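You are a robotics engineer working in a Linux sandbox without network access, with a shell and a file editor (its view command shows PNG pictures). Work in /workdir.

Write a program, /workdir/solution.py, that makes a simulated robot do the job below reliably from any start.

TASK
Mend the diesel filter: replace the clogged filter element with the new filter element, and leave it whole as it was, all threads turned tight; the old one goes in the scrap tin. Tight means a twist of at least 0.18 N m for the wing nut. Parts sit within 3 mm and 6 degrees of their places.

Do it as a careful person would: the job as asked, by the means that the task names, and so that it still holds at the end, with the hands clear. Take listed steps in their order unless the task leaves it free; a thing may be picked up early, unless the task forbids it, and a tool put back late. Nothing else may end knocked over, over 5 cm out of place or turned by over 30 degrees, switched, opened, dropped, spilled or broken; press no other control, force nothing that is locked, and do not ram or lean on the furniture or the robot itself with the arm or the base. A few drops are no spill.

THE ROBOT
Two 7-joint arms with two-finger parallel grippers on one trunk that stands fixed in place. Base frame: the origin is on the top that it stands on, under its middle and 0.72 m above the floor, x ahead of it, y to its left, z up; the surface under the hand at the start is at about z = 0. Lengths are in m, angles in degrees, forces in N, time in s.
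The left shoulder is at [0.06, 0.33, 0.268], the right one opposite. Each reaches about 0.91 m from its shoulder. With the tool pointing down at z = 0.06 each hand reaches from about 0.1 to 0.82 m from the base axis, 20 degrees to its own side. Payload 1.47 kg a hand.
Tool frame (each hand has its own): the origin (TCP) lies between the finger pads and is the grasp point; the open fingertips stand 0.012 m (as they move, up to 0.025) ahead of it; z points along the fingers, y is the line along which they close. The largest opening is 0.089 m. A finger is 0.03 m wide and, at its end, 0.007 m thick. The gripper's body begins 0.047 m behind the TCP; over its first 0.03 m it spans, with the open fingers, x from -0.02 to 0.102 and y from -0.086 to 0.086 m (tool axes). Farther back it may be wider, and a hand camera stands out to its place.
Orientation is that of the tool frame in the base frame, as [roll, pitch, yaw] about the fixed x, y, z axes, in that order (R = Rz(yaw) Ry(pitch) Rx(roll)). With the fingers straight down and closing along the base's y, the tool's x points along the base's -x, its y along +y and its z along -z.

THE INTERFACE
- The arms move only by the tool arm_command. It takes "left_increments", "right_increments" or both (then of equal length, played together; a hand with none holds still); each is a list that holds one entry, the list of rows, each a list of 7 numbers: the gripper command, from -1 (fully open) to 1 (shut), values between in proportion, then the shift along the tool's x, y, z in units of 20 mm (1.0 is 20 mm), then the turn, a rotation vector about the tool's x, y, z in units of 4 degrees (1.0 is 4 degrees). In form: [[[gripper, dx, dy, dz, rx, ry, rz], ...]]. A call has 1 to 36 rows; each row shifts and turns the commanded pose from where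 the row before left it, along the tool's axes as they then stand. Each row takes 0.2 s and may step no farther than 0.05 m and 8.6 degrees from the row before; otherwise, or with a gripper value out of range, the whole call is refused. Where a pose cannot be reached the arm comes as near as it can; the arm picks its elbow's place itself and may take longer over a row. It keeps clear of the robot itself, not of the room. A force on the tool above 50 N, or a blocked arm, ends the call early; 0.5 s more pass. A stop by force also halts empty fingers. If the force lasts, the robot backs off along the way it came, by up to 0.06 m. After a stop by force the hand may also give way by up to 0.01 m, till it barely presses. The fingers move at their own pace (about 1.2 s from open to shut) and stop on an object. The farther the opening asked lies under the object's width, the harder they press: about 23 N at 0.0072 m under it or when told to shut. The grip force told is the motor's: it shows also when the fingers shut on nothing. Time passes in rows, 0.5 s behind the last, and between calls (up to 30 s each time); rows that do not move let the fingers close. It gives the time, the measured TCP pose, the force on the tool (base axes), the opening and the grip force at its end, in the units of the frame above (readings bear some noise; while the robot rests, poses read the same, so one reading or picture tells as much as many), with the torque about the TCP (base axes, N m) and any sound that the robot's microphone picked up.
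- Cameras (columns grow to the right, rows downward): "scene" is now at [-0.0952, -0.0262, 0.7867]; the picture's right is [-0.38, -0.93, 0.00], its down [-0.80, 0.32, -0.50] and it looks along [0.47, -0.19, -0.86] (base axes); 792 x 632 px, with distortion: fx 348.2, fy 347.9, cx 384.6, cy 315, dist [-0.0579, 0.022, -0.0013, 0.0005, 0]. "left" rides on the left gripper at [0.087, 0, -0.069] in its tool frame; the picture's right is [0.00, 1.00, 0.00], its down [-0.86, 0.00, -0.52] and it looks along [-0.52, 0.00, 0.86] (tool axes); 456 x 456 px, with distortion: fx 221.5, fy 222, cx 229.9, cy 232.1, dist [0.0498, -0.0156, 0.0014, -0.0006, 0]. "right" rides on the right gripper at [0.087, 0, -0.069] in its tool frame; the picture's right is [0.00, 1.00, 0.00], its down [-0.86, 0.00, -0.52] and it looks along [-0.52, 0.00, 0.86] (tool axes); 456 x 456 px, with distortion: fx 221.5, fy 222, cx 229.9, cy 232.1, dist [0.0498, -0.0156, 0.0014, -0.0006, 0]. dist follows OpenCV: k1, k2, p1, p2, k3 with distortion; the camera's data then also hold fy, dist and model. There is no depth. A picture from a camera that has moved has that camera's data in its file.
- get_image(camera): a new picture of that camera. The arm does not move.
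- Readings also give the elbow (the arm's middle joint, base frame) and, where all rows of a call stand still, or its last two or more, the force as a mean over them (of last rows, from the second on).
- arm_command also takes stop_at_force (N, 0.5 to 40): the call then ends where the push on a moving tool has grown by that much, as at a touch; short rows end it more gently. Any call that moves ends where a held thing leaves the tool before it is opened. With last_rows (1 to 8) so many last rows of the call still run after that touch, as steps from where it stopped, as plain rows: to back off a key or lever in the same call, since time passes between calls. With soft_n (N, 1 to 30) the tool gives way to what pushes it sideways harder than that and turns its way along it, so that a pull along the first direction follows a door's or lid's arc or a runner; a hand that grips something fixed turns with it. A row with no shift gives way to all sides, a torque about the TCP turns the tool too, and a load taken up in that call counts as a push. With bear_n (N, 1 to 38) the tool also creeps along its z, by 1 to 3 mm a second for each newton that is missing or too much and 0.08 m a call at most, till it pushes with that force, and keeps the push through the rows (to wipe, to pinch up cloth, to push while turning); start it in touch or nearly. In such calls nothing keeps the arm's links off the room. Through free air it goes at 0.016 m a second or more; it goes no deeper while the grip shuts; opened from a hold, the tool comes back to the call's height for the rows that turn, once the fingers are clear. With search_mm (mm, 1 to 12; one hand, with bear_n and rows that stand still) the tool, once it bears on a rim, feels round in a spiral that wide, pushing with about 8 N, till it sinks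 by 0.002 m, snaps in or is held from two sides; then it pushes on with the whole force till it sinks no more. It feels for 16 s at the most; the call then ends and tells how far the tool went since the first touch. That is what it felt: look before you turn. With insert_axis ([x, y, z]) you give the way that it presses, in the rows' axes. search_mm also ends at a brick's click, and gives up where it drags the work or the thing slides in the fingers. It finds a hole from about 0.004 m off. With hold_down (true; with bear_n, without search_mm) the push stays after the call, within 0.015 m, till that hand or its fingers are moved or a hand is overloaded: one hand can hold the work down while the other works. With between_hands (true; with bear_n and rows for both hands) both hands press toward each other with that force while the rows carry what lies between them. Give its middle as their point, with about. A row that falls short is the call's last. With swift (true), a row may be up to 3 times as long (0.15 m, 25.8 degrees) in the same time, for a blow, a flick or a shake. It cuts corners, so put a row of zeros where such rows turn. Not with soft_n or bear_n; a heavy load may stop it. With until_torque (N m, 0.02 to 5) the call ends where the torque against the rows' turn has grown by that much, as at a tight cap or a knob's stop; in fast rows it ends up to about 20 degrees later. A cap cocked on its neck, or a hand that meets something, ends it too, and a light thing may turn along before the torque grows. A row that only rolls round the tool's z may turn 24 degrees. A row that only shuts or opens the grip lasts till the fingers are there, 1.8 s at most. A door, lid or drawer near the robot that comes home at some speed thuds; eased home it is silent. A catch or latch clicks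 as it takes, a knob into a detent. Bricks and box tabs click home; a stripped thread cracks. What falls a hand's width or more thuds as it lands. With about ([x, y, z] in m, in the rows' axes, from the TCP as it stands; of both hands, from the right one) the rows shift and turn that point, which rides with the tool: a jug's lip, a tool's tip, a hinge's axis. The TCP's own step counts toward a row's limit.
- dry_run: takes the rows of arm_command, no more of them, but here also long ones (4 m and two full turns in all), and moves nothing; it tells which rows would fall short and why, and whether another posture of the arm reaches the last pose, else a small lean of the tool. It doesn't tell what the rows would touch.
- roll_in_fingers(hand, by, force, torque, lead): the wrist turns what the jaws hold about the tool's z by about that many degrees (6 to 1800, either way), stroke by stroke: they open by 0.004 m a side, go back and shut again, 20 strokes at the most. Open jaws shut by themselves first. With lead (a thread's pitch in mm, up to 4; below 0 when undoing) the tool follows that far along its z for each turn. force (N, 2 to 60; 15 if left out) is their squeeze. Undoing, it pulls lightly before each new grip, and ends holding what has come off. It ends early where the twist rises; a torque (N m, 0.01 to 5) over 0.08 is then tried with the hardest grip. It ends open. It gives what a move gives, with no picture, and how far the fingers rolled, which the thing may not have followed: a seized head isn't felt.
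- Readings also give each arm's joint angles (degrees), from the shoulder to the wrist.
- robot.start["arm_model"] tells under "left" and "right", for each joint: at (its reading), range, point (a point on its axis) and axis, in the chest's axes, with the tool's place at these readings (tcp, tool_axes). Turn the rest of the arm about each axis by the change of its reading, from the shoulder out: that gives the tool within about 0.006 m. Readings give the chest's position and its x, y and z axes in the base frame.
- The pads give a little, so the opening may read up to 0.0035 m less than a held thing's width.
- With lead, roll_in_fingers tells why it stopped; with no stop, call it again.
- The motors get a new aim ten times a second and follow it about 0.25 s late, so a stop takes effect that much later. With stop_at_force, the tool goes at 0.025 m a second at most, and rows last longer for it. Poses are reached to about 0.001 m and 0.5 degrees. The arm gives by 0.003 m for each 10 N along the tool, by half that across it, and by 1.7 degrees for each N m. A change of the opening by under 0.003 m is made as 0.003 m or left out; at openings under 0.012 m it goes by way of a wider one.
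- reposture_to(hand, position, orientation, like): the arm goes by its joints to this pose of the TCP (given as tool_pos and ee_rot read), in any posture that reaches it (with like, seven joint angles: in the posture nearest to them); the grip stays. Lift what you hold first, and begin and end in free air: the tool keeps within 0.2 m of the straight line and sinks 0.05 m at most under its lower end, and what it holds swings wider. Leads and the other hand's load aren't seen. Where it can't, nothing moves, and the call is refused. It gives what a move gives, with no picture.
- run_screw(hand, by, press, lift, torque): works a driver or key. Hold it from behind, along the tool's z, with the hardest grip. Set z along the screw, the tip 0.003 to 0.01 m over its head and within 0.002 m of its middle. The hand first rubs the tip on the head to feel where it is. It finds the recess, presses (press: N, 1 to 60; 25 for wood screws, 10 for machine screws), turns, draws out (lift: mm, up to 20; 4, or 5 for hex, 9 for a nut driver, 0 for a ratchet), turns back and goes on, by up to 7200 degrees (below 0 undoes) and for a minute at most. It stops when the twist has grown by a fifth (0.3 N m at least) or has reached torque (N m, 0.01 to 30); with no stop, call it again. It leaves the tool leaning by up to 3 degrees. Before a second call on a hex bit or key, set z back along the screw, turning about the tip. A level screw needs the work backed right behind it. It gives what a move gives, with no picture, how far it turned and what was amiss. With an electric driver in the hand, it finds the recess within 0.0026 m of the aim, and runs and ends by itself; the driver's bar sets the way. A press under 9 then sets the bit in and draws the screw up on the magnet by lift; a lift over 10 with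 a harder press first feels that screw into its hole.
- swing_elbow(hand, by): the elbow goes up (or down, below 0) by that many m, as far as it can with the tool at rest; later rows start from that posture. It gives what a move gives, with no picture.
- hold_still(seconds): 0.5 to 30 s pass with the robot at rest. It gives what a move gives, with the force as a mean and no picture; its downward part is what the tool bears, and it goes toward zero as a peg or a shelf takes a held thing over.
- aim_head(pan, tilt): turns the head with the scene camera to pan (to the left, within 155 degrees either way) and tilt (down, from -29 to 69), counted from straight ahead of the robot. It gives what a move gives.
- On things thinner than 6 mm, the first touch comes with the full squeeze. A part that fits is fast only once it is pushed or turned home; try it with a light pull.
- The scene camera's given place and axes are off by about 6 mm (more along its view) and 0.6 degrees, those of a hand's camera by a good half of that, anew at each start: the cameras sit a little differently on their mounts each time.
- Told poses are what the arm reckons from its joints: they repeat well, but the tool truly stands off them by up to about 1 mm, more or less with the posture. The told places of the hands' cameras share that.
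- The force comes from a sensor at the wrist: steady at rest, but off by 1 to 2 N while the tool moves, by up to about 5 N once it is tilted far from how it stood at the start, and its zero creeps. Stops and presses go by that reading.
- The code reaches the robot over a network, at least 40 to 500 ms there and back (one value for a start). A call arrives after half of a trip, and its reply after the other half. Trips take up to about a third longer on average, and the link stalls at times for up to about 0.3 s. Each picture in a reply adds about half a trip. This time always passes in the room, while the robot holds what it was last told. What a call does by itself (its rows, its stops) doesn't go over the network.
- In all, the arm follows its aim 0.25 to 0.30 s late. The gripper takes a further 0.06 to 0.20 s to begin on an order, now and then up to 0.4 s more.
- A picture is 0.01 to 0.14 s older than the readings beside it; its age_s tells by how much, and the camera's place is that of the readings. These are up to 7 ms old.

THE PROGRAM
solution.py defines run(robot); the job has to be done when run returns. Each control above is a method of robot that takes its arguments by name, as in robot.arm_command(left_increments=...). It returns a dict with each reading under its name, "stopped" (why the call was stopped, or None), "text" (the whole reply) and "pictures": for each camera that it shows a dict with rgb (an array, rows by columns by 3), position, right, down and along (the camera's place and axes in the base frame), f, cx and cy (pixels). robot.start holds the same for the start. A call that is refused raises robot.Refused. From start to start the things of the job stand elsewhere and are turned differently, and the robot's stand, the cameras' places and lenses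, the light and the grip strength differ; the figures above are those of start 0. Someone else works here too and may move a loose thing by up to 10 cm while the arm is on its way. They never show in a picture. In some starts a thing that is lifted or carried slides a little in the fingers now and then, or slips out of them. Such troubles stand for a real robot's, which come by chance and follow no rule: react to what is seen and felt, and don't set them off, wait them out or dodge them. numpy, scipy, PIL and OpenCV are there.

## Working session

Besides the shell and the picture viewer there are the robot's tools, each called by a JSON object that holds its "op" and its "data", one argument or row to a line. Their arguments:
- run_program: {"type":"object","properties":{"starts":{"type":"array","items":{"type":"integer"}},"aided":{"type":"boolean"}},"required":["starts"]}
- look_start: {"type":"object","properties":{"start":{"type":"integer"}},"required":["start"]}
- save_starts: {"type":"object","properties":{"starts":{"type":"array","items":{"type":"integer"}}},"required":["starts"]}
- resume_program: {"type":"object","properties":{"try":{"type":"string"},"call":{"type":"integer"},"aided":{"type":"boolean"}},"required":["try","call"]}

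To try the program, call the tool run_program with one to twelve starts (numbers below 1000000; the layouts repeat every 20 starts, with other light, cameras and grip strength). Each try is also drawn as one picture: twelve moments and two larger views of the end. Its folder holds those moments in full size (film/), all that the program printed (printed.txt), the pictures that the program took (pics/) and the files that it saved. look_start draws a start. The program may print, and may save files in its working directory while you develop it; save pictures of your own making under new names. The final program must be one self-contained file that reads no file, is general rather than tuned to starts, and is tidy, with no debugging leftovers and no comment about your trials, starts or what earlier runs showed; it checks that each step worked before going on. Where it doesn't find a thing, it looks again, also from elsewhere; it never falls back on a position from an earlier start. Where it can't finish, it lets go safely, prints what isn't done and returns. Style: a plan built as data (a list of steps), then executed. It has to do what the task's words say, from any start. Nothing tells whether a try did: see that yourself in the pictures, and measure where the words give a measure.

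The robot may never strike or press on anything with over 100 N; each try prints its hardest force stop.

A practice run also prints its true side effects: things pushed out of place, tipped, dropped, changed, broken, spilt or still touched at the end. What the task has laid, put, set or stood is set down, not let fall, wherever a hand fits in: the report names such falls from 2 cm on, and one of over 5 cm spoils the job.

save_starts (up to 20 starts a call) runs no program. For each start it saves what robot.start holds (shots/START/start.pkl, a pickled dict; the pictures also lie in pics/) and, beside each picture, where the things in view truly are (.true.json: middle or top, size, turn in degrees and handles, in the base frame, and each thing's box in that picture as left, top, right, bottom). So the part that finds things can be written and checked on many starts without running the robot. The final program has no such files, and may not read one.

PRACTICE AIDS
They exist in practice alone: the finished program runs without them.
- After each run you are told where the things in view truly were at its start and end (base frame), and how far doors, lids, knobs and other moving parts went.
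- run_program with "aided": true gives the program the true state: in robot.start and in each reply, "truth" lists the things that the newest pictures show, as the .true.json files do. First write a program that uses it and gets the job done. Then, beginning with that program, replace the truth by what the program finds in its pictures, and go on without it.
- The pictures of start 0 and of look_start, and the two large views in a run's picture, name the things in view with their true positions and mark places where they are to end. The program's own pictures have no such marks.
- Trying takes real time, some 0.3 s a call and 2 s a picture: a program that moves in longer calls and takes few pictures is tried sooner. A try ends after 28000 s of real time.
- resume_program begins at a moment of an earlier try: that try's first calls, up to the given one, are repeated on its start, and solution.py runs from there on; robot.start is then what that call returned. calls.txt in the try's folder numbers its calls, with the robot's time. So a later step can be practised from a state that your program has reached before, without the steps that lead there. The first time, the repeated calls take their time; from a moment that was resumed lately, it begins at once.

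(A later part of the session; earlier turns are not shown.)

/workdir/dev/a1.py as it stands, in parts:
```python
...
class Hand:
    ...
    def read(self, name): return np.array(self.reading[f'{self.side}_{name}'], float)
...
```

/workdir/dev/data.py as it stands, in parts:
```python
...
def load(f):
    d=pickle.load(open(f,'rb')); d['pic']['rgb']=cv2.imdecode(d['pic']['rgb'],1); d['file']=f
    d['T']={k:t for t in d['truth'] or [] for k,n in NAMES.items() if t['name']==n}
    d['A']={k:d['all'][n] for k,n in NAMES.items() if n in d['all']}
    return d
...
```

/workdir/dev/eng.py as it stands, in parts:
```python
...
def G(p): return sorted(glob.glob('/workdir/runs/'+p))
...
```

```bash
cd /workdir; cat dev/a1.py
```

```text
import numpy as np, cv2, pickle
from scipy.spatial.transform import Rotation

UP = np.array([0.0, 0.0, 1.0])
def turn_about(axis, degrees): return Rotation.from_euler(axis, degrees, degrees=True).as_matrix()
def attitude(yaw, lean=0.0): return turn_about('z', yaw) @ np.diag([-1.0, 1.0, -1.0]) @ turn_about('y', lean)
def at(xy, z): return np.array([xy[0], xy[1], z], float)
def tip(w): return float(np.interp(w, [0, .03, .04, .05, .06, .075, .089], [.025, .025, .024, .0228, .021, .017, .012]))

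class Hand:
    def __init__(self, robot, side):
        self.robot, self.side, self.reading = robot, side, robot.start
        self.grip, self.yaw, self.lean = -1.0, 0.0, 0.0
        self.settle()
    def read(self, name): return np.array(self.reading[f'{self.side}_{name}'], float)
    pos = property(lambda self: self.read('tool_pos'))
    axes = property(lambda self: Rotation.from_euler('xyz', self.read('ee_rot'), degrees=True).as_matrix())
    width = property(lambda self: float(self.read('width')))
    def settle(self, near=None):
        self.aim, self.aim_axes = self.pos, self.axes
        near = self.yaw if near is None else near
        yaw = np.degrees(np.arctan2(-self.aim_axes[0, 1], self.aim_axes[1, 1]))
        self.yaw = near + (yaw - near + 180) % 360 - 180
        local = attitude(self.yaw).T @ self.aim_axes
        self.lean = np.degrees(np.arctan2(local[0, 2], local[2, 2]))
    def leg(self, start, pos=None, yaw=None, lean=None, step=0.04, turn=8.0):
        p0, yaw0, lean0, grip = start
        p1 = p0 if pos is None else np.asarray(pos, float)
        yaw1, lean1 = yaw0 if yaw is None else yaw, lean0 if lean is None else lean
        n = int(max(1, np.ceil(np.linalg.norm(p1 - p0) / step - 1e-6), np.ceil(np.hypot(yaw1 - yaw0, lean1 - lean0) / turn - 1e-6)))
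        return [(np.round(p0 + (p1 - p0) * s, 4), yaw0 + (yaw1 - yaw0) * s, lean0 + (lean1 - lean0) * s, grip) for s in np.arange(1, n + 1) / n]
    def here(self): return (self.aim, self.yaw, self.lean, self.grip)
    def rows(self, path):
        p, R, rows, turned = self.aim, self.aim_axes, [], (self.yaw, self.lean)
        for q, yaw, lean, grip in path:
            S = R if (yaw, lean) == turned and np.array_equal(p, q) else attitude(yaw, lean)
            turned = (yaw, lean)
            rows.append([float(v) for v in np.round([grip, *(R.T @ (q - p) / 0.02), *(Rotation.from_matrix(R.T @ S).as_rotvec(degrees=True) / 4)], 6)])
            p, R = q, S
        return rows, R
    def play(self, path, **options):
        for i in range(0, len(path), 36):
            part, before = path[i:i + 36], self.aim
            q7 = self.read('joint angles')[6]; yaw0 = self.yaw
            rows, self.aim_axes = self.rows(part)
            self.reading = self.robot.arm_command(**{self.side + '_increments': [rows]}, **options)
            self.aim, self.yaw, self.lean, self.grip = part[-1]
            text = self.reading['text']
            extra = [x for x in text.split('\n') if not x.startswith(('left_', 'right_', 'time_s', 'chest', 'head', 'left joints', 'right joints', 'stops so', 'truth'))]
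            if extra and ('as much as' not in extra[0] or len(extra) > 1) : print(f"  [{self.reading['time_s']:.0f}] TEXT", ' | '.join(extra)[:300], self.pos, self.width)
            if "on the row's line" in text:
                way = self.aim - before
                self.aim = np.round(before + way * ((self.pos - before) @ way) / max(way @ way, 1e-12), 4)
                return False
            if self.reading['stopped'] or 'out of reach' in text:
                self.settle(yaw0 - (self.read('joint angles')[6] - q7))
                return False
            e = np.linalg.norm(self.pos - self.aim); a = Rotation.from_matrix(self.axes.T @ self.aim_axes).magnitude() * 57.3
            if e > 0.0018 or a > 0.8: print(f"  [{self.reading['time_s']:.0f}] OFF", np.round((self.pos - self.aim) * 1000, 1), round(a, 1), self.read('force'))
        return True
    def move(self, pos=None, yaw=None, lean=None, step=0.04, turn=8.0, **options):
        return self.play(self.leg(self.here(), pos, yaw, lean, step, turn), **options)
    def height(self, z, step=0.03, **options): return self.move(at(self.aim, z), step=step, **options)
    def jaws(self, w): return self.play([(self.aim, self.yaw, self.lean, grip_for(w))])
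    def rest(self, t=0.5): self.reading = self.robot.hold_still(seconds=t)
    def can(self, poses):
        path, last = [], self.here()
        for p, yaw, lean in poses:
            path += self.leg(last, p, yaw, lean, 0.3, 60); last = path[-1]
        r = self.robot.dry_run(**{self.side + '_increments': [self.rows(path)[0]]})
        if 'fall short' in r['text']: print('   dry', r['text'][:200])
        return 'fall short' not in r['text']
def grip_for(w): return float(np.clip(1 - 2 * w / 0.0887, -1, 1))

def hull(w):
    pts = []
    for z in np.arange(tip(w), -0.047, -0.008):
        half = np.interp(-z, [-0.025, 0, 0.047], [w / 2 + 0.008, w / 2 + 0.017, 0.086])
        pts += [(x, s * y, z) for x in (-0.016, 0, 0.016) for s in (-1, 1) for y in (half, (half + w / 2) / 2, w / 2)]
    for z in (-0.047, -0.062, -0.077):
        pts += [(x, y, z) for x in np.linspace(-0.022, 0.102, 8) for y in np.linspace(-0.086, 0.086, 11) if x < 0.04 or abs(y) < 0.06]
    for z in (-0.09, -0.105, -0.12, -0.14, -0.16):
        pts += [(x, y, z) for x in (-0.042, 0, 0.05, 0.1) for y in np.linspace(-0.06, 0.06, 7)]
    return np.array(pts)
def gap(points, things):
    best = np.full(points.shape[:-1], 1.0)
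    for c, half, r, yaw, top in things:
        d = np.abs((points[..., :2] - c[:2]) @ turn_about('z', yaw)[:2, :2]) - half
        side = np.linalg.norm(np.maximum(d, 0), axis=-1) + np.minimum(d.max(-1), 0) - r
        above = points[..., 2] - top
        best = np.minimum(best, np.where((side > 0) & (above > 0), np.hypot(side, above), np.maximum(side, above)))
    return best.min(-1)

NAMES = dict(nut='wing nut', washer='copper washer', cover='filter cover', plate='pressure plate', old='clogged filter element', new='new filter element', tin='scrap tin', body='filter body')
P = dict(nut=(0.02, 0.183, 0.145, 0.025, 0.024), washer=(0.045, 0.1655, 0.14, 0.015, 0.005), cover=(0.04, 0.155, 0.071, 0.04, 0.069), plate=(0.035, 0.134, 0.105, 0.022, 0.014), old=(0.07, 0.11, 0.035, 0.026, 0.07), new=(0.07, 0.11, 0.035, 0.026, 0.07))
class Stop(Exception): pass
class Lost(Exception): pass
def run(robot):
    h = Hand(robot, 'right'); left = Hand(robot, 'left')
    truth = {}; cnt = [0]; held = [None]; parked = {}
    def now(): return f"[{h.reading['time_s']:.0f}]"
    def note(rep):
        for t in rep.get('truth') or []:
            o = truth.get(t['name'])
            if o and t['name'] in NAMES.values() and t['name'] != NAMES.get(held[0]) and (np.linalg.norm(np.array(o['centre']) - t['centre']) > 0.0025 or abs(o['tilt'] - t['tilt']) > 3):
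                print(now(), 'MOVED', t['name'], o['centre'], o['yaw'], o['tilt'], '->', t['centre'], t['yaw'], t['tilt'], 'hand', h.pos)
            truth[t['name']] = t
    note(robot.start)
    def snap(tag, cam='right'):
        rep = robot.get_image(camera=cam); note(rep); pic = dict(rep['pictures'][cam])
        pic['rgb'] = cv2.imencode('.png', pic['rgb'])[1]
        pickle.dump(dict(pic=pic, truth=rep.get('truth'), all=dict(truth), rep={k: v for k, v in h.reading.items() if k not in ('pictures', 'truth')}), open(f'{cnt[0]:03d}_{tag}.pk', 'wb')); cnt[0] += 1
    def T(n): return truth[NAMES[n]]
    def C(n): return np.array(T(n)['centre'])
    def xy(n): return C(n) * [1, 1, 0]
    def things(skip=None):
        F = xy('body'); z2 = np.zeros(2); a = T('body')['yaw']
        out = [(F, np.array([0.07, 0.045]), 0, a, 0.026), (F, np.array([0.06, 0.0]), 0.01, a, 0.06), (F, z2, 0.04, 0, 0.13), (F, z2, 0.025, 0, 0.17)]
        B = np.array(truth['filter board']['centre'])
        out.append((B + [0, -0.33, 0], np.array([0.135, 0.14]), 0, 0, 0.055))
        if skip != 'tin': out.append((C('tin'), np.array([0.055, 0.05]), 0, T('tin')['yaw'], T('tin')['foot_top_z'][1]))
        for n in P:
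            if n != skip and NAMES[n] in truth and np.linalg.norm(xy(n) - F) > 0.03: out.append((C(n), z2, P[n][3] + 0.015 * (T(n)['tilt'] > 30), 0, T(n)['foot_top_z'][1]))
        return out
    def clearance(p, yaw, lean, w, th): return gap(hull(w) @ attitude(yaw, lean).T + np.asarray(p)[..., None, :], th)
    def spots(n, yaws, lean=0, z=None, w=None):
        B = np.array(truth['filter board']['centre']); r = P[n][3]; F = xy('body')
        X, Y = np.meshgrid(np.arange(-0.135 + r + 0.004, 0.135 - r - 0.003, 0.016), np.arange(-0.164 + r + 0.004, 0.164 - r - 0.003, 0.016))
        G = np.stack([X.ravel() + B[0], Y.ravel() + B[1], 0 * X.ravel() + 0.016], -1); th = things(n)
        own = gap(G[:, None, :], th) - r
        for k in ('new', 'tin'):
            if k != n and np.linalg.norm(xy(k) - F) > 0.03: own = np.minimum(own, np.linalg.norm(G - C(k) * [1, 1, 0], axis=1) - r - 0.065)
        out = []
        for yaw in yaws:
            c = clearance(G + UP * ((P[n][1] - P[n][2]) if z is None else z), yaw, lean, w or P[n][0], th)
            s = np.minimum(np.minimum(c, own + 0.006), 0.014) - 0.01 * np.linalg.norm(G - F, axis=1) - abs(yaw - yaws[0]) * 5e-6
            out += [(s[i], G[i] * [1, 1, 0], yaw) for i in np.argsort(-s)[:3]]
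        return sorted(out, key=lambda o: -o[0])
    def best_yaw(n, p, yaws, w):
        th = things(n); s = [min(clearance(p, y, 0, w, th), 0.015) - abs(y - yaws[0]) * 1e-5 for y in yaws]
        if max(s) < 0.004: print('   tight', n, max(s))
        return yaws[int(np.argmax(s))]
    ref = {}
    def inhand(n, tag):
        snap(f'{n}_{tag}')
        d = h.axes.T @ (C(n) - h.pos)
        if 'grip' in tag: ref[n] = (d, T(n)['tilt'])
        if np.linalg.norm(d - ref[n][0]) > 0.0018 or abs(T(n)['tilt'] - ref[n][1]) > 1 or np.linalg.norm(d[:2]) > 0.002: print(now(), f'inhand {n} {tag}', np.round(d * 1000, 1), 'was', np.round(ref[n][0] * 1000, 1), 'tilt', T(n)['tilt'], 'w', h.width, 'F', h.read('force'))
        if np.linalg.norm(d) > 0.06 or h.width < 0.002:
            print(now(), 'LOST', n, tag, h.pos, T(n)); raise Lost()
        return d
    def go(ok, n):
        if not ok and held[0]:
            print(now(), 'STOPPED carrying', n, h.pos, h.width); inhand(n, 'stopped')
    def pick(n, yaw0, zsafe=0.22):
        w, zg, zf = P[n][:3]; h.jaws(w)
        for i in range(4):
            if 20 < T(n)['tilt'] and not (n in ('new','old','washer') and T(n)['tilt'] > 160): print('TILTED', T(n)); raise Stop()
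            p = xy(n); z = T(n)['foot_top_z'][0] + zg - zf; on = np.linalg.norm(p - xy('body')) < 0.01
            if n == 'nut' and not on: yaw = -((-T(n)['yaw']) % 180); yaw = yaw + 180 if yaw < -165 else yaw; yaw = best_yaw(n, at(p, z), [yaw, yaw - 180] if yaw > -80 else [yaw], w)
            else: yaw = 0 if on else best_yaw(n, at(p, z), [yaw0, 0, -45, -90, -135, -180, -225, -265], w)
            h.move(at(p, zsafe), yaw, 0)
            if not on: snap(n + '_high')
            if np.linalg.norm(xy(n) - p) < 0.002:
                h.height(z + 0.035); snap(n + '_hover')
                if np.linalg.norm(xy(n) - p) < 0.002: break
            h.height(zsafe)
        h.move(at(xy(n), z + 0.01), step=0.01); h.height(z, 0.005, stop_at_force=5); snap(n + '_around')
        h.jaws(0); held[0] = n; inhand(n, 'grip')
    def put(n, p, yaw, surf=0.015):
        w, zg, zf = P[n][:3]; z = surf + zg - zf
        go(h.move(at(p, h.aim[2]), yaw, step=0.03), n); d = inhand(n, 'over'); z += d[2] - ref[n][0][2]
        go(h.height(z + 0.01), n); inhand(n, 'low')
        h.height(z - 0.025, step=0.003, stop_at_force=2); h.jaws(w); h.height(z + 0.035); snap(n + '_put'); held[0] = None; h.height(0.22, 0.04)
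    def lift(n):
        w, zg, zf = P[n][:3]; go(h.height(0.153 + 0.015 + zg - zf, 0.02), n); inhand(n, 'lifted')
    def insert(n):
        w, zg, zf = P[n][:3]; zt = 0.153 + zg - zf
        lift(n); go(h.move(at(xy('body'), zt + 0.015), 0, step=0.03), n); d = inhand(n, 'pre'); dz = d[2] - ref[n][0][2]
        for k in range(7):
            off = 0.0012 * np.array([np.cos(k * 1.047), np.sin(k * 1.047), 0]) * (k > 0)
            q = xy('body') - h.axes @ (d * [1, 1, 0]) * [1, 1, 0] * (np.linalg.norm(d[:2]) > 0.0012) + off
            h.move(at(q, zt + 0.004 + dz), step=0.01)
            h.height(zg - 0.004, step=0.004, stop_at_force=4)
            if h.pos[2] < zg + 0.003 + dz or n == 'nut': break
            print(now(), 'blocked', n, h.pos, h.read('force')); h.height(h.pos[2] + 0.003)
        else: raise Stop()
        inhand(n, 'in')
        if n != 'nut': h.jaws(w); h.height(0.2); snap(n + '_done'); held[0] = None
    def recover(n):
        h.height(0.26); h.rest(1); snap('lost_' + n); h.move(at(xy('body') + [0.08, -0.08, 0], 0.3), 0, 0); snap('lost_' + n); snap('lost_scene', 'scene'); held[0] = None; print(now(), 'LIES', T(n), 'body', C('body'))
    def tries(n, job):
        for k in range(3):
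            try: return job()
            except Lost: recover(n)
        raise Stop()
    def erect():
        for i in range(3):
            c = C('new'); az = T('new')['yaw'] % 180 - 90
            h.move(at(c, 0.22), az - 180, 0); snap('lying')
            if np.linalg.norm(C('new') - c) < 0.002: break
        if T('new')['tilt'] < 45: return
        h.jaws(0.075); ax = turn_about('z', az) @ [1, 0, 0]
        R = attitude(az - 180, 50); g = c - ax * 0.022 - R[:, 2] * 0.004 + UP * 0.002
        h.move(g - R[:, 2] * 0.06 + UP * 0.08, lean=50); h.move(g - R[:, 2] * 0.05); snap('lying_lean'); h.move(g, step=0.005, stop_at_force=5); snap('lying_around'); h.jaws(0); held[0] = 'new'; d = inhand('new', 'lying_grip')
        zc = 0.035 - (attitude(0, -40) @ d)[2]; off = attitude(0, -40) @ d * [1, 1, 0]
        go(h.height(0.16, 0.02), 'new')
        for s, p, yaw in spots('new', [-180, -225, -135, -260, -90], -40, zc, 0.075):
            p = p - turn_about('z', yaw) @ off
            if h.can([(at(p, 0.2), yaw, -40), (at(p, 0.015 + zc), yaw, -40), (at(p, 0.015 + zc) - attitude(yaw, -40)[:, 2] * 0.06, yaw, -40), (at(p, 0.22), yaw, 0)]): break
        print(now(), 'stand at', round(s, 4), p, yaw, zc)
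        go(h.move(at(p, 0.2), yaw, -40, step=0.03, turn=6), 'new'); inhand('new', 'turned'); go(h.height(0.015 + zc + 0.008), 'new'); inhand('new', 'standing')
        h.height(zc, step=0.003, stop_at_force=2); h.jaws(0.075); h.move(h.aim - h.aim_axes[:, 2] * 0.05 + UP * 0.015, step=0.02); snap('stood'); held[0] = None; print(T('new'))
        h.move(at(p, 0.22), lean=0)
    try:
        left.move([0.25, 0.52, 0.42], 0)
        h.move([0.38, -0.02, 0.37], 0); snap('survey0')
        F = xy('body')
        h.move(at(F + [0.1, -0.12, 0], 0.32), 0); snap('survey1')
        h.move(at(F + [-0.03, -0.12, 0], 0.32), -90); snap('survey2')
        for yaw, lean, z, back in [(-180, 0, 0.3, 0), (-180, 0, 0.2, 0), (-90, 0, 0.2, 0), (0, 0, 0.3, 0), (0, -25, 0.215, 0.03), (0, 0, 0.2, 0)]:
            h.move(at(xy('body'), z) - attitude(yaw)[:, 0] * back, yaw, lean); snap('cal')
        F = xy('body')
        h.move(at(F, 0.2), -90); h.jaws(0.012); h.height(0.188, step=0.01); snap('nut_around0')
        h.height(0.175, step=0.001, stop_at_force=2); print(now(), 'hub', h.pos); h.height(h.aim[2] + 0.001); h.jaws(0); held[0] = 'nut'
        h.move(h.aim + UP * 0.0004, 0, turn=10); print(now(), 'first', h.read('torque'), h.read('force'))
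        for k in range(13):
            p = h.aim; wide = (p, 0, 0, grip_for(0.058)); back = h.leg(wide, None, -180, turn=23); shut = (p, -180, 0, 1.0)
            h.play([wide] + back + [shut] + h.leg(shut, p + UP * 0.00075, 0, turn=20))
            if k >= 7:
                h.height(h.aim[2] + 0.002, step=0.001); h.rest(); print(now(), 'pull', k, h.read('force'), h.width)
                if h.read('force')[2] > -2.5: break
                h.height(h.aim[2] - 0.002)
        inhand('nut', 'grip')
        def take(n):
            def job():
                if held[0] != n: pick(n, 0)
                lift(n); s, p, yaw = spots(n, [0, -180, -90, -265])[0]; parked[n] = yaw; print(now(), 'park', n, round(s, 4), np.round(p - xy('body'), 3), yaw); put(n, p, yaw)
            tries(n, job)
        for n in ['nut', 'washer', 'cover', 'plate']:
            take(n); h.move(at(xy('body'), 0.22), 0); snap('look')
        def scrap():
            h.move(at(xy('tin'), 0.25), -90); snap('tin')
            pick('old', 0); lift('old'); p = xy('tin'); yaw = best_yaw('tin', at(p, 0.095), [0, -90, -180], 0.07); go(h.move(at(p, 0.26), yaw), 'old'); snap('tin')
            put('old', xy('tin'), yaw, surf=T('tin')['foot_top_z'][1] - 0.03)
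        tries('old', scrap)
        def renew():
            h.move(at(xy('new'), 0.22), -45, 0); snap('new_look')
            if 45 < T('new')['tilt'] < 135: erect()
            pick('new', 0); insert('new')
        tries('new', renew)
        for n in ['plate', 'cover', 'washer', 'nut']:
            tries(n, lambda: (pick(n, parked[n]), insert(n)))
        for k in range(14):
            p = h.aim
            if not h.move(p - UP * 0.00075, -180, turn=15, until_torque=0.1): break
            p = h.aim; wide = (p, -180, 0, grip_for(0.058)); h.play([wide] + h.leg(wide, None, 0, turn=23) + [(p, 0, 0, 1.0)])
        for j in range(20):
            h.move(yaw=h.yaw - 2.5); h.rest()
            if h.read('torque')[2] > 0.26: break
        print(now(), 'tight', k, j, h.yaw, h.read('torque'), h.pos); h.jaws(0.06); h.height(0.2); snap('end'); h.move(at(xy('body'), 0.22), 0); snap('end'); print(T('body'), T('nut'))
    except Stop:
        print('GAVE UP'); h.jaws(0.08); h.height(0.3); snap('end'); snap('end', 'scene')
```

```bash
cd /workdir; cat dev/eng.py; echo ------; cat /tmp/t1.py; echo ------; cat /tmp/t4.py; echo ------; cat /tmp/t5.py; echo -----; cat /tmp/t7.py; echo -----; cat /tmp/t8.py
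```

```text
import os; os.environ['OMP_NUM_THREADS']=os.environ['OPENBLAS_NUM_THREADS']='1'
import sys,glob,pickle,os,time; sys.path.insert(0,'/workdir/dev')
from data import load,crop,label,sheet,tag
for _f in sorted(glob.glob('/workdir/src/[0-9]*.py')): exec(compile(open(_f).read(),_f,'exec'))
np.set_printoptions(legacy='1.25',suppress=True,linewidth=160)
BA=pickle.load(open('/workdir/dev/ba.pkl','rb'))
SH=dict(nut=NUT,washer=WASHER,cover=COVER,plate=PLATE,old=ELEMENT,new=ELEMENT,body=BODY,tin=TIN,board=BOARD)
def ba_mount(run):
    m=Mount(); x=BA[run]; m.offset=Pose(x[:3],Rotation.from_rotvec(x[3:]).as_matrix()); return m
def view_of(f,mount=None):
    d=load(f); r=d['rep']
    v=View(d['pic'],mount or ba_mount(f.split('/')[-2]),Pose(r['right_tool_pos'],Rotation.from_euler('xyz',r['right_ee_rot'],degrees=True).as_matrix()),float(r['right_width'])); v.d=d; v.tag=tag(f); return v
def true_thing(t,n):
    R=turn('z',t['yaw']); return Thing(SH[n],Pose(np.array(t['centre'])-R@(SH[n].height/2*UP),R))
def overlay(v,things,c=None,half=None,size=450,others=(),text=''):
    c=things[0].middle if c is None else c; half=half or things[0].shape.reach*1.25
    uv=v.project(c); s=v.lens[0,0]*half/v.camera.inward(c)[2]; k=size/2/s; M=np.array([[k,0,size/2-k*uv[0]],[0,k,size/2-k*uv[1]]])
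    im=cv2.warpAffine(v.rgb,M,(size,size),flags=cv2.INTER_CUBIC)[:,:,::-1].copy()
    for t in things:
        st=v.trace(t,[o for o in [*things,*others] if o is not t]); px,n,l=v.draw(t.pose,*st)
        for p in px@M[:,:2].T+M[:,2]: cv2.circle(im,(int(p[0]*8),int(p[1]*8)),8,(0,255,0),-1,cv2.LINE_AA,3)
    return label(label(im,getattr(v,'tag','')),text,26)
def G(p): return sorted(glob.glob('/workdir/runs/'+p))
def cal_mount(run):
    a=pickle.load(open('/workdir/dev/mounts.pkl','rb'))[run]; m=Mount(); m.offset=Pose(a[0],a[1]); m.bias=a[2]; m.seat=Pose(a[3],a[4]); m.gain=a[5] if len(a)>5 else np.ones(3); return m
MAT=dict(nut=('steel',),washer=('copper',),cover=('paint',),plate=('brass',),old=('soot',),new=('paper','steel'),tin=('steel',),body=('steel',))
cv2.setNumThreads(1)
------
exec(open('/workdir/dev/eng.py').read())
rng=np.random.default_rng(0); out={}; DD=[]
for run in BA:
    m=Mount(); V=[view_of(f,m) for f in G(run+'/*_cal.pk')]; A=V[-1].d['A']; t0=time.time()
    e=np.r_[rng.normal(0,.004,2),0,0,0,0]; names=['body','cover','nut','board']
    T=[true_thing(A[n],n) for n in names]; T[1]=T[1].nudged([0,0,-.001,0,0,0]); T0=[t.nudged(e) for t in T]
    S=[np.array([.02,.02,.0004,.001,.001,.1])]*3+[np.array([.02,.02,.003,.001,.001,.1])]
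    R=calibrate(m,V,T0,S); out[run]=m
    b=R[3]; P=b.pose.outward(np.c_[lattice(np.linspace(-.15,.15,16),np.linspace(-.12,.12,14)),np.full(224,.0151)])
    g=WOOD_RGB/np.median(np.vstack([v.sample(v.rgb,v.project(P[v.shows(P,R[:2])])) for v in V]),0); m.gain=g/g[1]
    x=np.r_[m.offset.origin,Rotation.from_matrix(m.offset.axes).as_rotvec()]; d=x-BA[run]
    DD.append(np.r_[d[:3]*1e3,np.degrees(d[3:]),(R[0].pose.origin-T[0].pose.origin)*1e3,np.ravel([(r.pose.origin-R[0].pose.origin-t.pose.origin+T[0].pose.origin)*1e3 for r,t in zip(R[1:3],T[1:3])])])
print(np.round(np.mean(DD,0),2)); print(np.round(np.std(DD,0),2))
pickle.dump({k:(m.offset.origin,m.offset.axes,m.bias,m.seat.origin,m.seat.axes,m.gain) for k,m in out.items()},open('/workdir/dev/mounts.pkl','wb'))
------
exec(open('/tmp/t5.py').read().split('rng=')[0])
for run in list(BA)[int(sys.argv[1])::2]:
    m=cal_mount(run); V=[view_of(f,m) for f in G(run+'/00[0-4]*survey*.pk')][-4:]; C=[view_of(f,m) for f in G(run+'/*_cal.pk')]; A=C[-1].d['A']; F=np.array(A['body']['centre'])
    oth=[true_thing(A[k],k) for k in ['body','cover']]; o=''
    for n in ['tin','new']:
        t0=time.time(); st=.005
        if n=='tin':
            spots=lattice(np.arange(max(.08,F[0]-.26),F[0]+.26,st),np.arange(F[1]-.32,F[1]+.18,st)); c=scan(TIN,MAT[n],V,spots,[turn('z',a) for a in range(0,180,12)],(0,.008,.015),3)
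        else:
            P,h=leads(ELEMENT,('paper',),V,oth,.035); g=np.arange(-.03,.031,.004); o+=f' lead {length(P[0,:2]-A[n]["centre"][:2])*1e3:.0f} {h[:2].round(2)}'
            c=scan(ELEMENT,MAT[n],V,P[0,:2]+lattice(g,g),[np.eye(3)]+[turn('z',a)@turn('y',90) for a in range(0,180,12)],(0,.015),3)
        t1=time.time(); s=settle(c,MAT[n],V,oth,rounds=1)
        o+=f" {n} {np.round((s.thing.middle-A[n]['centre'])*1e3)} tilt {s.thing.pose.tilt:.0f}/{A[n]['tilt']} {s.edges:.2f} {s.colour:.2f} {s.score:.0f} {t1-t0:.0f}+{time.time()-t1:.0f}s |"
    print(run[-4:],o,flush=True)
------
exec(open('/workdir/dev/eng.py').read())
def directions(step,most):
    return [turn('z',a)@turn('y',t) for t in np.arange(0,most+1,step) for a in np.linspace(0,360 if t<most or most>90 else 180,max(1,round((360 if t<most or most>90 else 180)*np.sin(np.radians(t))/step)),endpoint=False)]
ATT=dict(cover=directions(22.5,180),plate=directions(22.5,180),washer=directions(22.5,90),old=directions(18,90),new=directions(18,90),
 nut=[turn('z',a)@R for a in np.arange(0,180,20) for R in [turn('x',t) for t in range(-150,181,30)]+[turn('y',t) for t in (-55,-28,28,55)]])
rng=np.random.default_rng(0); ims=[]
fs=G('013*/*_odd_near.pk'); part=int(sys.argv[1])
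for f in fs[part::2]:
    run=f.split('/')[-2]; m=cal_mount(run); k=int(f.split('/')[-1][:3]); n=f.split('/')[-1].split('_')[1]
    V=[view_of(g,m) for j in range(k-3,k) for g in G(f'{run}/{j:03d}_*odd.pk')]; near=view_of(f,m); A=near.d['A']; t=A[n]
    oth=[true_thing(A[q],q) for q in A if q!=n and q!='board' and (A[q]['tilt']<15 or A[q]['tilt']>170)]
    c=np.array(t['centre'][:2])+rng.uniform(-.02,.02,2); g=np.arange(-.03,.031,.0025); t0=time.time()
    C=scan(SH[n],MAT[n],V,c+lattice(g,g),ATT[n],(0,.005,.01,.015,.021,.027),6); t1=time.time()
    s0=settle(C,MAT[n],V,oth,rounds=0); s=settle([s0.thing],MAT[n],V,oth); base=max(length(a.camera.origin-V[0].camera.origin) for a in V)
    e=(s.thing.middle-t['centre'])*1e3; dt=s.thing.pose.tilt-t['tilt']
    if n in('old','new','washer'): dt=min(dt,180-s.thing.pose.tilt-t['tilt'],key=abs)
    print('OK ' if length(e)<3 and abs(dt)<5 else 'BAD',tag(f)[:-9],len(V),np.round(e),t['tilt'],round(dt),'base %.2f'%base,[(round(x.edges,2),round(x.colour,2),round(x.score,1)) for x in (s0,s)],'%.0f+%.0fs'%(t1-t0,time.time()-t1),flush=True)
-----
exec(open('/workdir/dev/eng.py').read())
def tt(A,skip):
    o=[]
    for q,t in A.items():
        if q in(skip,'board'): continue
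        if t['tilt']<15 or t['tilt']>170: o.append(true_thing(t,q))
        else: r=SH[q].reach*1e3*.8; o.append(Thing(Shape(Piece(tube(0,r,2*r)),spacing=6),Pose(np.array(t['centre'])-UP*r*1e-3)))
    return o
for run in [r for r in BA if r.startswith('013')][int(sys.argv[1])::2]:
    m=cal_mount(run); R=[view_of(f,m) for f in G(run+'/*survey_ref.pk')]; A0=R[-1].d['A']
    fs=[f for f in G(run+'/*survey_*.pk') if 'ref' not in f]
    for k in range(0,len(fs),4):
        V=[view_of(f,m) for f in fs[k:k+4]]; A=V[-1].d['A']; off=max(length(a.camera.origin-b.camera.origin) for a,b in zip(V,R))
        if off>.01 or len(V)<4: continue
        o=[]
        for n in ['nut','washer','cover','plate','old','new']:
            if n not in A or n=='new' and length(np.array(A[n]['centre'])-A0[n]['centre'])<.03 or length(np.array(A[n]['centre'][:2])-A['body']['centre'][:2])<.04: continue
            t0=time.time(); P,h=leads(SH[n],MAT[n],V,tt(A,n),.008+SH[n].height*.45,(R,tt(A0,None))); d=length(P[:,:2]-A[n]['centre'][:2]); i=np.flatnonzero(d<.03)
            o.append(f"{n}:"+(f"#{i[0]} {d[i[0]]*1e3:.0f}mm {h[i[0]]:.2f}/{np.delete(h,i).max(initial=0):.2f}" if len(i) else f"MISS{A[n]['centre']}{h[:1].round(2)}"))
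        print(tag(fs[k])[:6],' | '.join(o),'%.1fs'%(time.time()-t0),flush=True)
-----
exec(open('/workdir/dev/eng.py').read())
from collections import defaultdict
rng=np.random.default_rng(1); out=defaultdict(list); ims=[]
for run in list(BA)[:8]:
  m=cal_mount(run); C=[view_of(f,m) for f in G(run+'/*_cal.pk')]; tb=true_thing(C[-1].d['A']['body'],'body')
  b=adjust([tb],[np.array([.003,.003,.001,.001,.001,.05])],C,[true_thing(C[-1].d['A']['cover'],'cover')])[0]; sh=(b.pose.origin-tb.pose.origin)*[1,1,0]
  for tg in ['high','hover','around','grip','lifted','pre']:
    for f in G(f'{run}/*_{tg}.pk'):
        n=f.split('/')[-1].split('_')[1]
        if n not in SH or 'lying' in f: continue
        v=view_of(f,m); A=v.d['A']
        if n not in v.d['T'] or 3<A[n]['tilt']<177: continue
        t=true_thing(A[n],n).nudged(np.r_[sh,0,0,0]); oth=[true_thing(A['body'],'body')]+[true_thing(A[k],k) for k in ('cover','washer','nut','plate') if k!=n and k in A]
        held=tg in('grip','lifted','pre'); S=np.array([.003,.003,.001,.03,.03,.05] if held else [.005,.005,.0005,.003,.003,.2])
        if held: S[:2]=np.abs(v.tool.axes[:2,:2])@[.003,.0007]; S[3:5]=np.abs(v.tool.axes[:2,:2])@[.005,.06]
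        t0=t.nudged(np.r_[v.tool.axes@[rng.uniform(-.002,.002),0,0],0,0,0])
        r=adjust([t0],[S],[v],oth)[0]; s=judge(r,MAT[n],[v],oth); e=(r.pose.origin-t.pose.origin)@v.tool.axes*1e3
        out[n,tg].append([*e,r.pose.tilt,s.edges,s.colour,s.extent])
        if held and abs(e[0])>1.3: ims.append(overlay(v,[r],size=300,others=oth,text=f'{e.round(1)} {r.pose.tilt:.1f} {s.edges:.2f}'))
for k,a in sorted(out.items()): a=np.array(a); print(k,len(a),'mean',a.mean(0).round(2),'sd',a.std(0)[:4].round(2),'min edges',a[:,4].min().round(2))
print(len(ims)); sheet(ims[:18],6,'/tmp/m.png')
```

```bash
cd /workdir; ls runs/012_start23 | head -30; cat runs/012_start23/calls.txt | head -20; tail -5 runs/012_start23/calls.txt
```

```text
000_survey0.pk
001_survey1.pk
002_survey2.pk
003_cal.pk
004_cal.pk
005_cal.pk
006_cal.pk
007_cal.pk
008_cal.pk
009_nut_around0.pk
010_nut_grip.pk
011_nut_lifted.pk
012_nut_over.pk
013_nut_low.pk
014_nut_put.pk
015_look.pk
016_washer_hover.pk
017_washer_around.pk
018_washer_grip.pk
019_washer_lifted.pk
020_washer_over.pk
021_washer_low.pk
022_washer_put.pk
023_look.pk
024_cover_hover.pk
025_cover_around.pk
026_cover_grip.pk
027_cover_lifted.pk
028_cover_over.pk
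029_cover_low.pk
1 2.5 s arm_command
2 3.5 s arm_command
3 3.5 s get_image
4 4.8 s arm_command
5 4.8 s get_image
6 7.9 s arm_command
7 7.9 s get_image
8 11.0 s arm_command
9 11.0 s get_image
10 12.3 s arm_command
11 12.3 s get_image
12 15.4 s arm_command
13 15.4 s get_image
14 18.6 s arm_command
15 18.6 s get_image
16 20.1 s arm_command
17 20.2 s get_image
18 21.8 s arm_command
19 21.8 s get_image
20 24.9 s arm_command
169 251.0 s arm_command
170 252.0 s arm_command
171 253.2 s arm_command
172 253.3 s get_image
173 253.4 s get_image
```

View /workdir/start0/pics/000_scene.png

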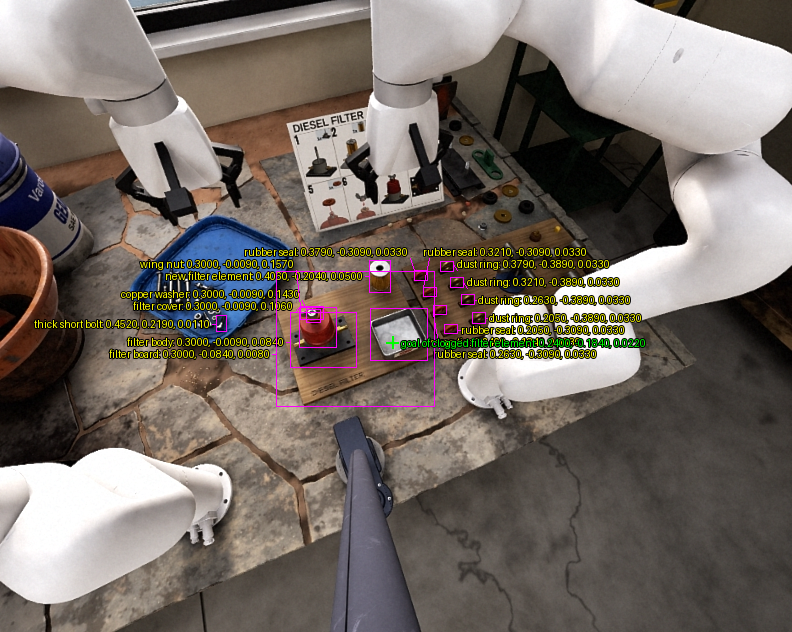

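```bash
cd /workdir; grep -h TEXT runs/01[0-3]_*/printed.txt runs/01[0-3]_*/log.txt 2>/dev/null | sed -E 's/^ *\[[0-9]+\] TEXT //; s/-?[0-9]+(\.[0-9]+)?(e-?[0-9]+)?/N/g; s/\[[^]]*\] N$//' | cut -c1-330 | sort | uniq -c | sort -rn | head -14; grep -h "dry" runs/01[0-3]_*/*.txt | grep -v dry_run | cut -c1-330 | head -4
cat > /tmp/w.py <<'E'
exec(open('/workdir/dev/eng.py').read())
from collections import defaultdict
o=defaultdict(list)
for f in G('01[023]*/*_lifted.pk')+G('01[023]*/*_stopped.pk')+G('01[023]*/*_standing.pk'):
    r=pickle.load(open(f,'rb'))['rep']; o[f.split('/')[-1][4:-3]].append((r['right_width'],r['right_force'][2],r['right_finger_force']))
for k,a in sorted(o.items()): a=np.array(a); print(k,len(a),'w',np.percentile(a[:,0],[0,10,50,100]).round(4),'Fz',np.median(a[:,1]),'grip',a[:,2].min(),a[:,2].max())
print(r['text'][:900])
E
python3 /tmp/w.py; grep -h "inhand" runs/01[0-3]_*/*.txt | grep -v lying | cut -c1-120 | awk 'NR%3==0' | head -24
```

```text
     92 heard: thud 
     91 right hand out of reach, approached as far as the arm can: row N (row N: joint N, N at its end (N is at the shoulder); short by N m and N degrees) 
     13 right hand out of reach, approached as far as the arm can: row N (row N: the arm would meet the robot's body; short by N m and N degrees) 
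     13 right hand out of reach, approached as far as the arm can: row N (row N: joint N at its end (N is at the shoulder); short by N m and N degrees) 
     12 right hand out of reach, approached as far as the arm can: row N (row N: the arm would meet the other arm; short by N m and N degrees) 
      7 stopped in row N (right hand): the held thing left the tool; the commanded pose is now the measured one 
      3 stopped in row N (right hand): the torque grew by the amount asked; the commanded pose is now the measured one 
      3 heard: thud | stopped in row N (right hand): the held thing left the tool; the commanded pose is now the measured one 
      1 right hand out of reach, approached as far as the arm can: row N (row N: the arm is stretched; short by N m and N degrees) 
      1 heard: thud, thud 
cover_lifted 24 w [0.0232 0.0239 0.024  0.0295] Fz -1.7 grip 19.4 28.3
cover_stopped 1 w [0. 0. 0. 0.] Fz 0.3 grip 17.8 17.8
new_lifted 16 w [0.0499 0.0508 0.0514 0.0521] Fz -0.7 grip 19.6 27.4
new_standing 2 w [0.05   0.0502 0.051  0.0521] Fz -0.75 grip 20.5 27.3
new_stopped 1 w [0.0118 0.0118 0.0118 0.0118] Fz -0.1 grip 1.6 1.6
nut_lifted 47 w [0.0038 0.0039 0.004  0.0328] Fz -0.5 grip 8.8 26.6
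old_lifted 17 w [0.0512 0.0518 0.052  0.0522] Fz -0.8 grip 19.8 27.6
old_stopped 1 w [0.0517 0.0517 0.0517 0.0517] Fz -0.5 grip 20.1 20.1
plate_lifted 28 w [0.0186 0.0194 0.02   0.0201] Fz -0.55 grip 19.7 28.3
plate_stopped 1 w [0. 0. 0. 0.] Fz 0.0 grip 16.3 16.3
washer_lifted 41 w [0.0284 0.0289 0.03   0.0301] Fz -0.5 grip 0.7 28.6
washer_stopped 5 w [0. 0. 0. 0.] Fz -0.2 grip 13.4 22.9
time_s: 259.7
left_tool_pos: [0.2499, 0.5202, 0.4199]
left_ee_rot: [-179.9, 0.0, 179.8]
left_force: [0.1, -0.3, -0.3]
left_torque: [0.04, 0.04, 0.01]
left_width: 0.0888
left_finger_force: 0.0
left_joint angles: [58.3, -71.2, -32.2, 111.1, -40.5, 129.2, -161.7]
left_elbow: [-0.0549, 0.569, 0.404]
right_tool_pos: [0.3825, 0.043, 0.084]
right_ee_rot: [180.0, 39.8, 0.2]
right_force: [0.4, 0.6, -0.6]
right_torque: [-0.05, 0.05, 0.06]
right_width: 0.05
right_finger_force: 20.5
right_joint angles: [14.5, 43.5, 31.0, 88.8, 5.5, 82.6, 41.5]
right_elbow: [0.28, -0.2451, 0.45]
right joints allow a turn about the tool's z of: [150.0, -260.0]
chest position: [0.0002, -0.0002, 0.268]
chest axes: [[1.0, 0.0, 0.0], [0.0, 1.0, 0.0], [0.0, 0.0, 1.0]]
head pan, tilt: [9.5, 64.4]
   inhand washer grip t=162 [ 0.2 -0.8 22.4] tilt 0 w 0.03
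   inhand cover grip t=184 [-0.2  0.4 48.3] tilt 0 w 0.0239
   inhand plate grip t=221 [-0.3  0.1 21.8] tilt 0 w 0.02
   inhand old grip t=254 [-0.4 -0.1 40. ] tilt 0 w 0.0519
   inhand new turned t=300 [11.4  0.4 19.8] tilt 179 w 0.0504
   inhand nut low t=123 [-0.2 -0.4 28. ] tilt 0 w 0.004
   inhand washer low t=139 [-0.6 -0.4 22.2] tilt 0 w 0.03
   inhand cover low t=161 [-1.4 -0.1 49. ] tilt 0 w 0.024
   inhand plate low t=183 [-0.4 -0.4 25.9] tilt 0 w 0.0188
   inhand old low t=210 [-0.7  0.5 39.9] tilt 0 w 0.052
   inhand new pre t=231 [-0.3  0.2 38.4] tilt 0 w 0.0516
   inhand plate pre t=254 [-0.4 -0.5 21.7] tilt 0 w 0.0188
   inhand cover pre t=281 [ 0.2  0.1 48.4] tilt 0 w 0.024
   inhand washer pre t=300 [-0.4 -0.1 22.4] tilt 0 w 0.03
   inhand nut pre t=318 [ 0.  -0.4 26.2] tilt 0 w 0.004
[131] inhand washer lifted [-0.5  0.  50.8] was [-0.3 -0.1 22.4] tilt 0 w 0.0289 F [0.2 0.3 0. ]
[387] inhand washer in [-0.5 -0.2 22.9] was [-0.4  0.1 22.5] tilt 11 w 0.0289 F [ 1.3  0.5 -0.4]
[245] inhand new stopped [-31.7 -52.8 193.1] was [ 0.6  0.3 40.6] tilt 0 w 0.0118 F [ 0.3  0.6 -0.1]
[188] inhand nut lifted [  3.5  -8.2 180.5] was [ 3.6 -7.6 45.5] tilt 0 w 0.0328 F [0.3 0.4 0.6]
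[257] inhand washer stopped [  2.2   1.6 118.3] was [ 0.9  0.4 22.6] tilt 0 w 0.0 F [-0.3 -0.3 -0.2]
[280] inhand cover grip [   3.3 -137.7   50.1] was [   3.3 -137.7   50.1] tilt 0 w 0.0 F [ 0.1 -0.2  0.1]
[405] inhand plate grip [ 12.2 -28.9  31.6] was [ 12.2 -28.9  31.6] tilt 0 w 0.0 F [-0.2 -0.6 -0.3]
[334] inhand plate stopped [ 0.5  1.1 84.8] was [ 0.4  0.7 22. ] tilt 0 w 0.0 F [-0.1 -0.1  0. ]
```

```bash
cd /workdir; grep -h "tight\|first\|hub" runs/012_*/printed.txt | cut -c1-110 | awk 'NR<=18'; grep -h "'filter body'" runs/012_*/printed.txt | grep -o "'name': 'filter body'[^}]*" | cut -c1-160 | head -8; grep -h "OFF" runs/012_*/printed.txt | head -8; ls shots | head -30 | tr '\n' ' '; python3 - <<'E'
import json,glob
for f in sorted(glob.glob('/workdir/shots/*/pics/*scene.true.json'))[:40]:
    d=json.load(open(f)); d=d if isinstance(d,list) else d.get('things',d)
    t={x['name']:x for x in d}
    print(f.split('/')[3],[(t[k]['centre'],t[k]['yaw'],t[k]['tilt']) if k in t else None for k in ('filter board','scrap tin','new filter element')])
E
```

```text
[30] hub [0.3503 0.141  0.182 ]
[35] first [0.02 0.02 0.  ] [ 0.1 -0.2 -0.2]
[32] hub [0.3503 0.0909 0.1819]
[36] first [-0.03  0.03 -0.04] [-3.1 -0.6  0.8]
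   tight washer 0.0014999999999999875
[407] tight 9 5 -108.30000000000001 [ 0.23 -0.09  0.28] [0.3503 0.0906 0.1822]
[35] hub [0.3503 0.0907 0.1817]
[40] first [-0.06  0.02 -0.01] [0.  0.3 0.4]
[495] tight 9 4 -105.80000000000001 [-0.08  0.07  0.27] [0.3497 0.0909 0.1833]
[32] hub [0.3    0.0912 0.1816]
[36] first [ 0.02  0.09 -0.02] [0.7 0.  0. ]
[34] hub [0.3506 0.1908 0.1819]
[39] first [-0.1   0.03 -0.03] [-2.6 -0.8  0.6]
[460] tight 9 6 -108.60000000000001 [ 0.18 -0.08  0.34] [0.35  0.191 0.182]
[31] hub [0.3002 0.1412 0.1816]
[36] first [-0.02  0.07  0.  ] [ 0.2 -0.7  0. ]
'name': 'filter body', 'centre': [0.35, 0.091, 0.084], 'size': [0.14, 0.09, 0.138], 'yaw': -91.0, 'tilt': 0, 'foot_top_z': [0.015, 0.153]
'name': 'filter body', 'centre': [0.35, 0.091, 0.084], 'size': [0.14, 0.09, 0.138], 'yaw': -90.0, 'tilt': 0, 'foot_top_z': [0.015, 0.153]
'name': 'filter body', 'centre': [0.35, 0.191, 0.084], 'size': [0.14, 0.09, 0.138], 'yaw': -90.0, 'tilt': 0, 'foot_top_z': [0.015, 0.153]
  [91] OFF [-0.5 -0.3 -1.9] 0.2 [-1.6  1.5 -3.4]
  [281] OFF [1.7 1.  0. ] 0.2 [-0.4  0.2 -1.5]
  [403] OFF [0. 0. 0.] 0.9 [-0.5 -1.   0.7]
  [405] OFF [ 0.  -0.1  0. ] 0.8 [-0.2  1.5  0.3]
  [406] OFF [-0.1 -0.2  0. ] 0.8 [0.5 1.4 0.2]
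  [95] OFF [-0.6  0.  -2.1] 0.0 [ 0.8  1.5 -5.1]
  [490] OFF [0. 0. 0.] 0.8 [ 0.4 -0.2  0.3]
  [494] OFF [0. 0. 0.] 0.9 [0.9 0.3 0.4]
0 1 10 11 12 13 14 15 16 17 18 19 2 3 4 5 6 7 8 9 0 [([0.3, -0.084, 0.008], -90.0, 0), ([0.24, -0.184, 0.033], -90.0, 0), ([0.406, -0.204, 0.05], 57.0, 0)]
1 [([0.3, 0.066, 0.008], -90.0, 0), ([0.143, -0.044, 0.028], 94.0, 12), ([0.514, -0.031, 0.025], -86.0, 90)]
10 [([0.35, 0.016, 0.008], -90.0, 0), ([0.393, -0.088, 0.033], 22.0, 0), ([0.519, -0.09, 0.035], -49.0, 0)]
11 [([0.3, -0.034, 0.008], -90.0, 0), ([0.24, -0.134, 0.033], -90.0, 0), ([0.392, -0.115, 0.05], -61.0, 0)]
12 [([0.3, 0.016, 0.008], -90.0, 0), ([0.24, -0.084, 0.033], -90.0, 0), ([0.392, -0.116, 0.05], 139.0, 0)]
13 [([0.35, 0.016, 0.008], -90.0, 0), ([0.255, -0.085, 0.033], 160.0, 0), ([0.453, -0.019, 0.05], 167.0, 0)]
14 [([0.35, 0.016, 0.008], -90.0, 0), ([0.298, -0.092, 0.033], -79.0, 0), ([0.549, -0.015, 0.025], 95.0, 90)]
15 [None, ([0.146, -0.094, 0.029], -104.0, 11), ([0.388, -0.13, 0.05], 4.0, 0)]
16 [None, ([0.21, -0.095, 0.033], -81.0, 0), ([0.499, -0.116, 0.025], -87.0, 90)]
17 [([0.35, 0.066, 0.008], -90.0, 0), ([0.29, -0.034, 0.033], -90.0, 0), ([0.544, -0.063, 0.025], 86.0, 90)]
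18 [([0.35, 0.116, 0.008], -90.0, 0), ([0.235, 0.022, 0.033], 98.0, 0), ([0.452, 0.013, 0.05], -66.0, 0)]
19 [None, ([0.227, -0.076, 0.033], -152.0, 0), ([0.413, -0.087, 0.05], 157.0, 0)]
2 [([0.35, -0.034, 0.008], -90.0, 0), ([0.257, -0.121, 0.033], 126.0, 0), ([0.514, -0.126, 0.035], 54.0, 0)]
3 [([0.35, 0.066, 0.008], -90.0, 0), ([0.251, -0.037, 0.033], 30.0, 0), ([0.564, -0.033, 0.026], -104.0, 90)]
4 [([0.35, 0.116, 0.008], -90.0, 0), ([0.305, 0.016, 0.033], -107.0, 0), ([0.558, 0.027, 0.025], 84.0, 90)]
5 [None, ([0.19, -0.064, 0.028], 114.0, 9), ([0.437, -0.025, 0.05], 175.0, 0)]
6 [([0.35, 0.016, 0.008], -90.0, 0), ([0.266, -0.086, 0.033], 28.0, 0), ([0.561, -0.078, 0.025], -84.0, 90)]
7 [([0.3, -0.034, 0.008], -90.0, 0), ([0.196, -0.126, 0.033], 148.0, 0), ([0.403, -0.127, 0.05], 161.0, 0)]
8 [([0.35, 0.016, 0.008], -90.0, 0), ([0.29, -0.084, 0.033], -90.0, 0), ([0.439, -0.023, 0.05], 93.0, 0)]
9 [([0.35, -0.034, 0.008], -90.0, 0), ([0.274, -0.152, 0.033], 96.0, 0), ([0.429, -0.078, 0.05], 70.0, 0)]
```

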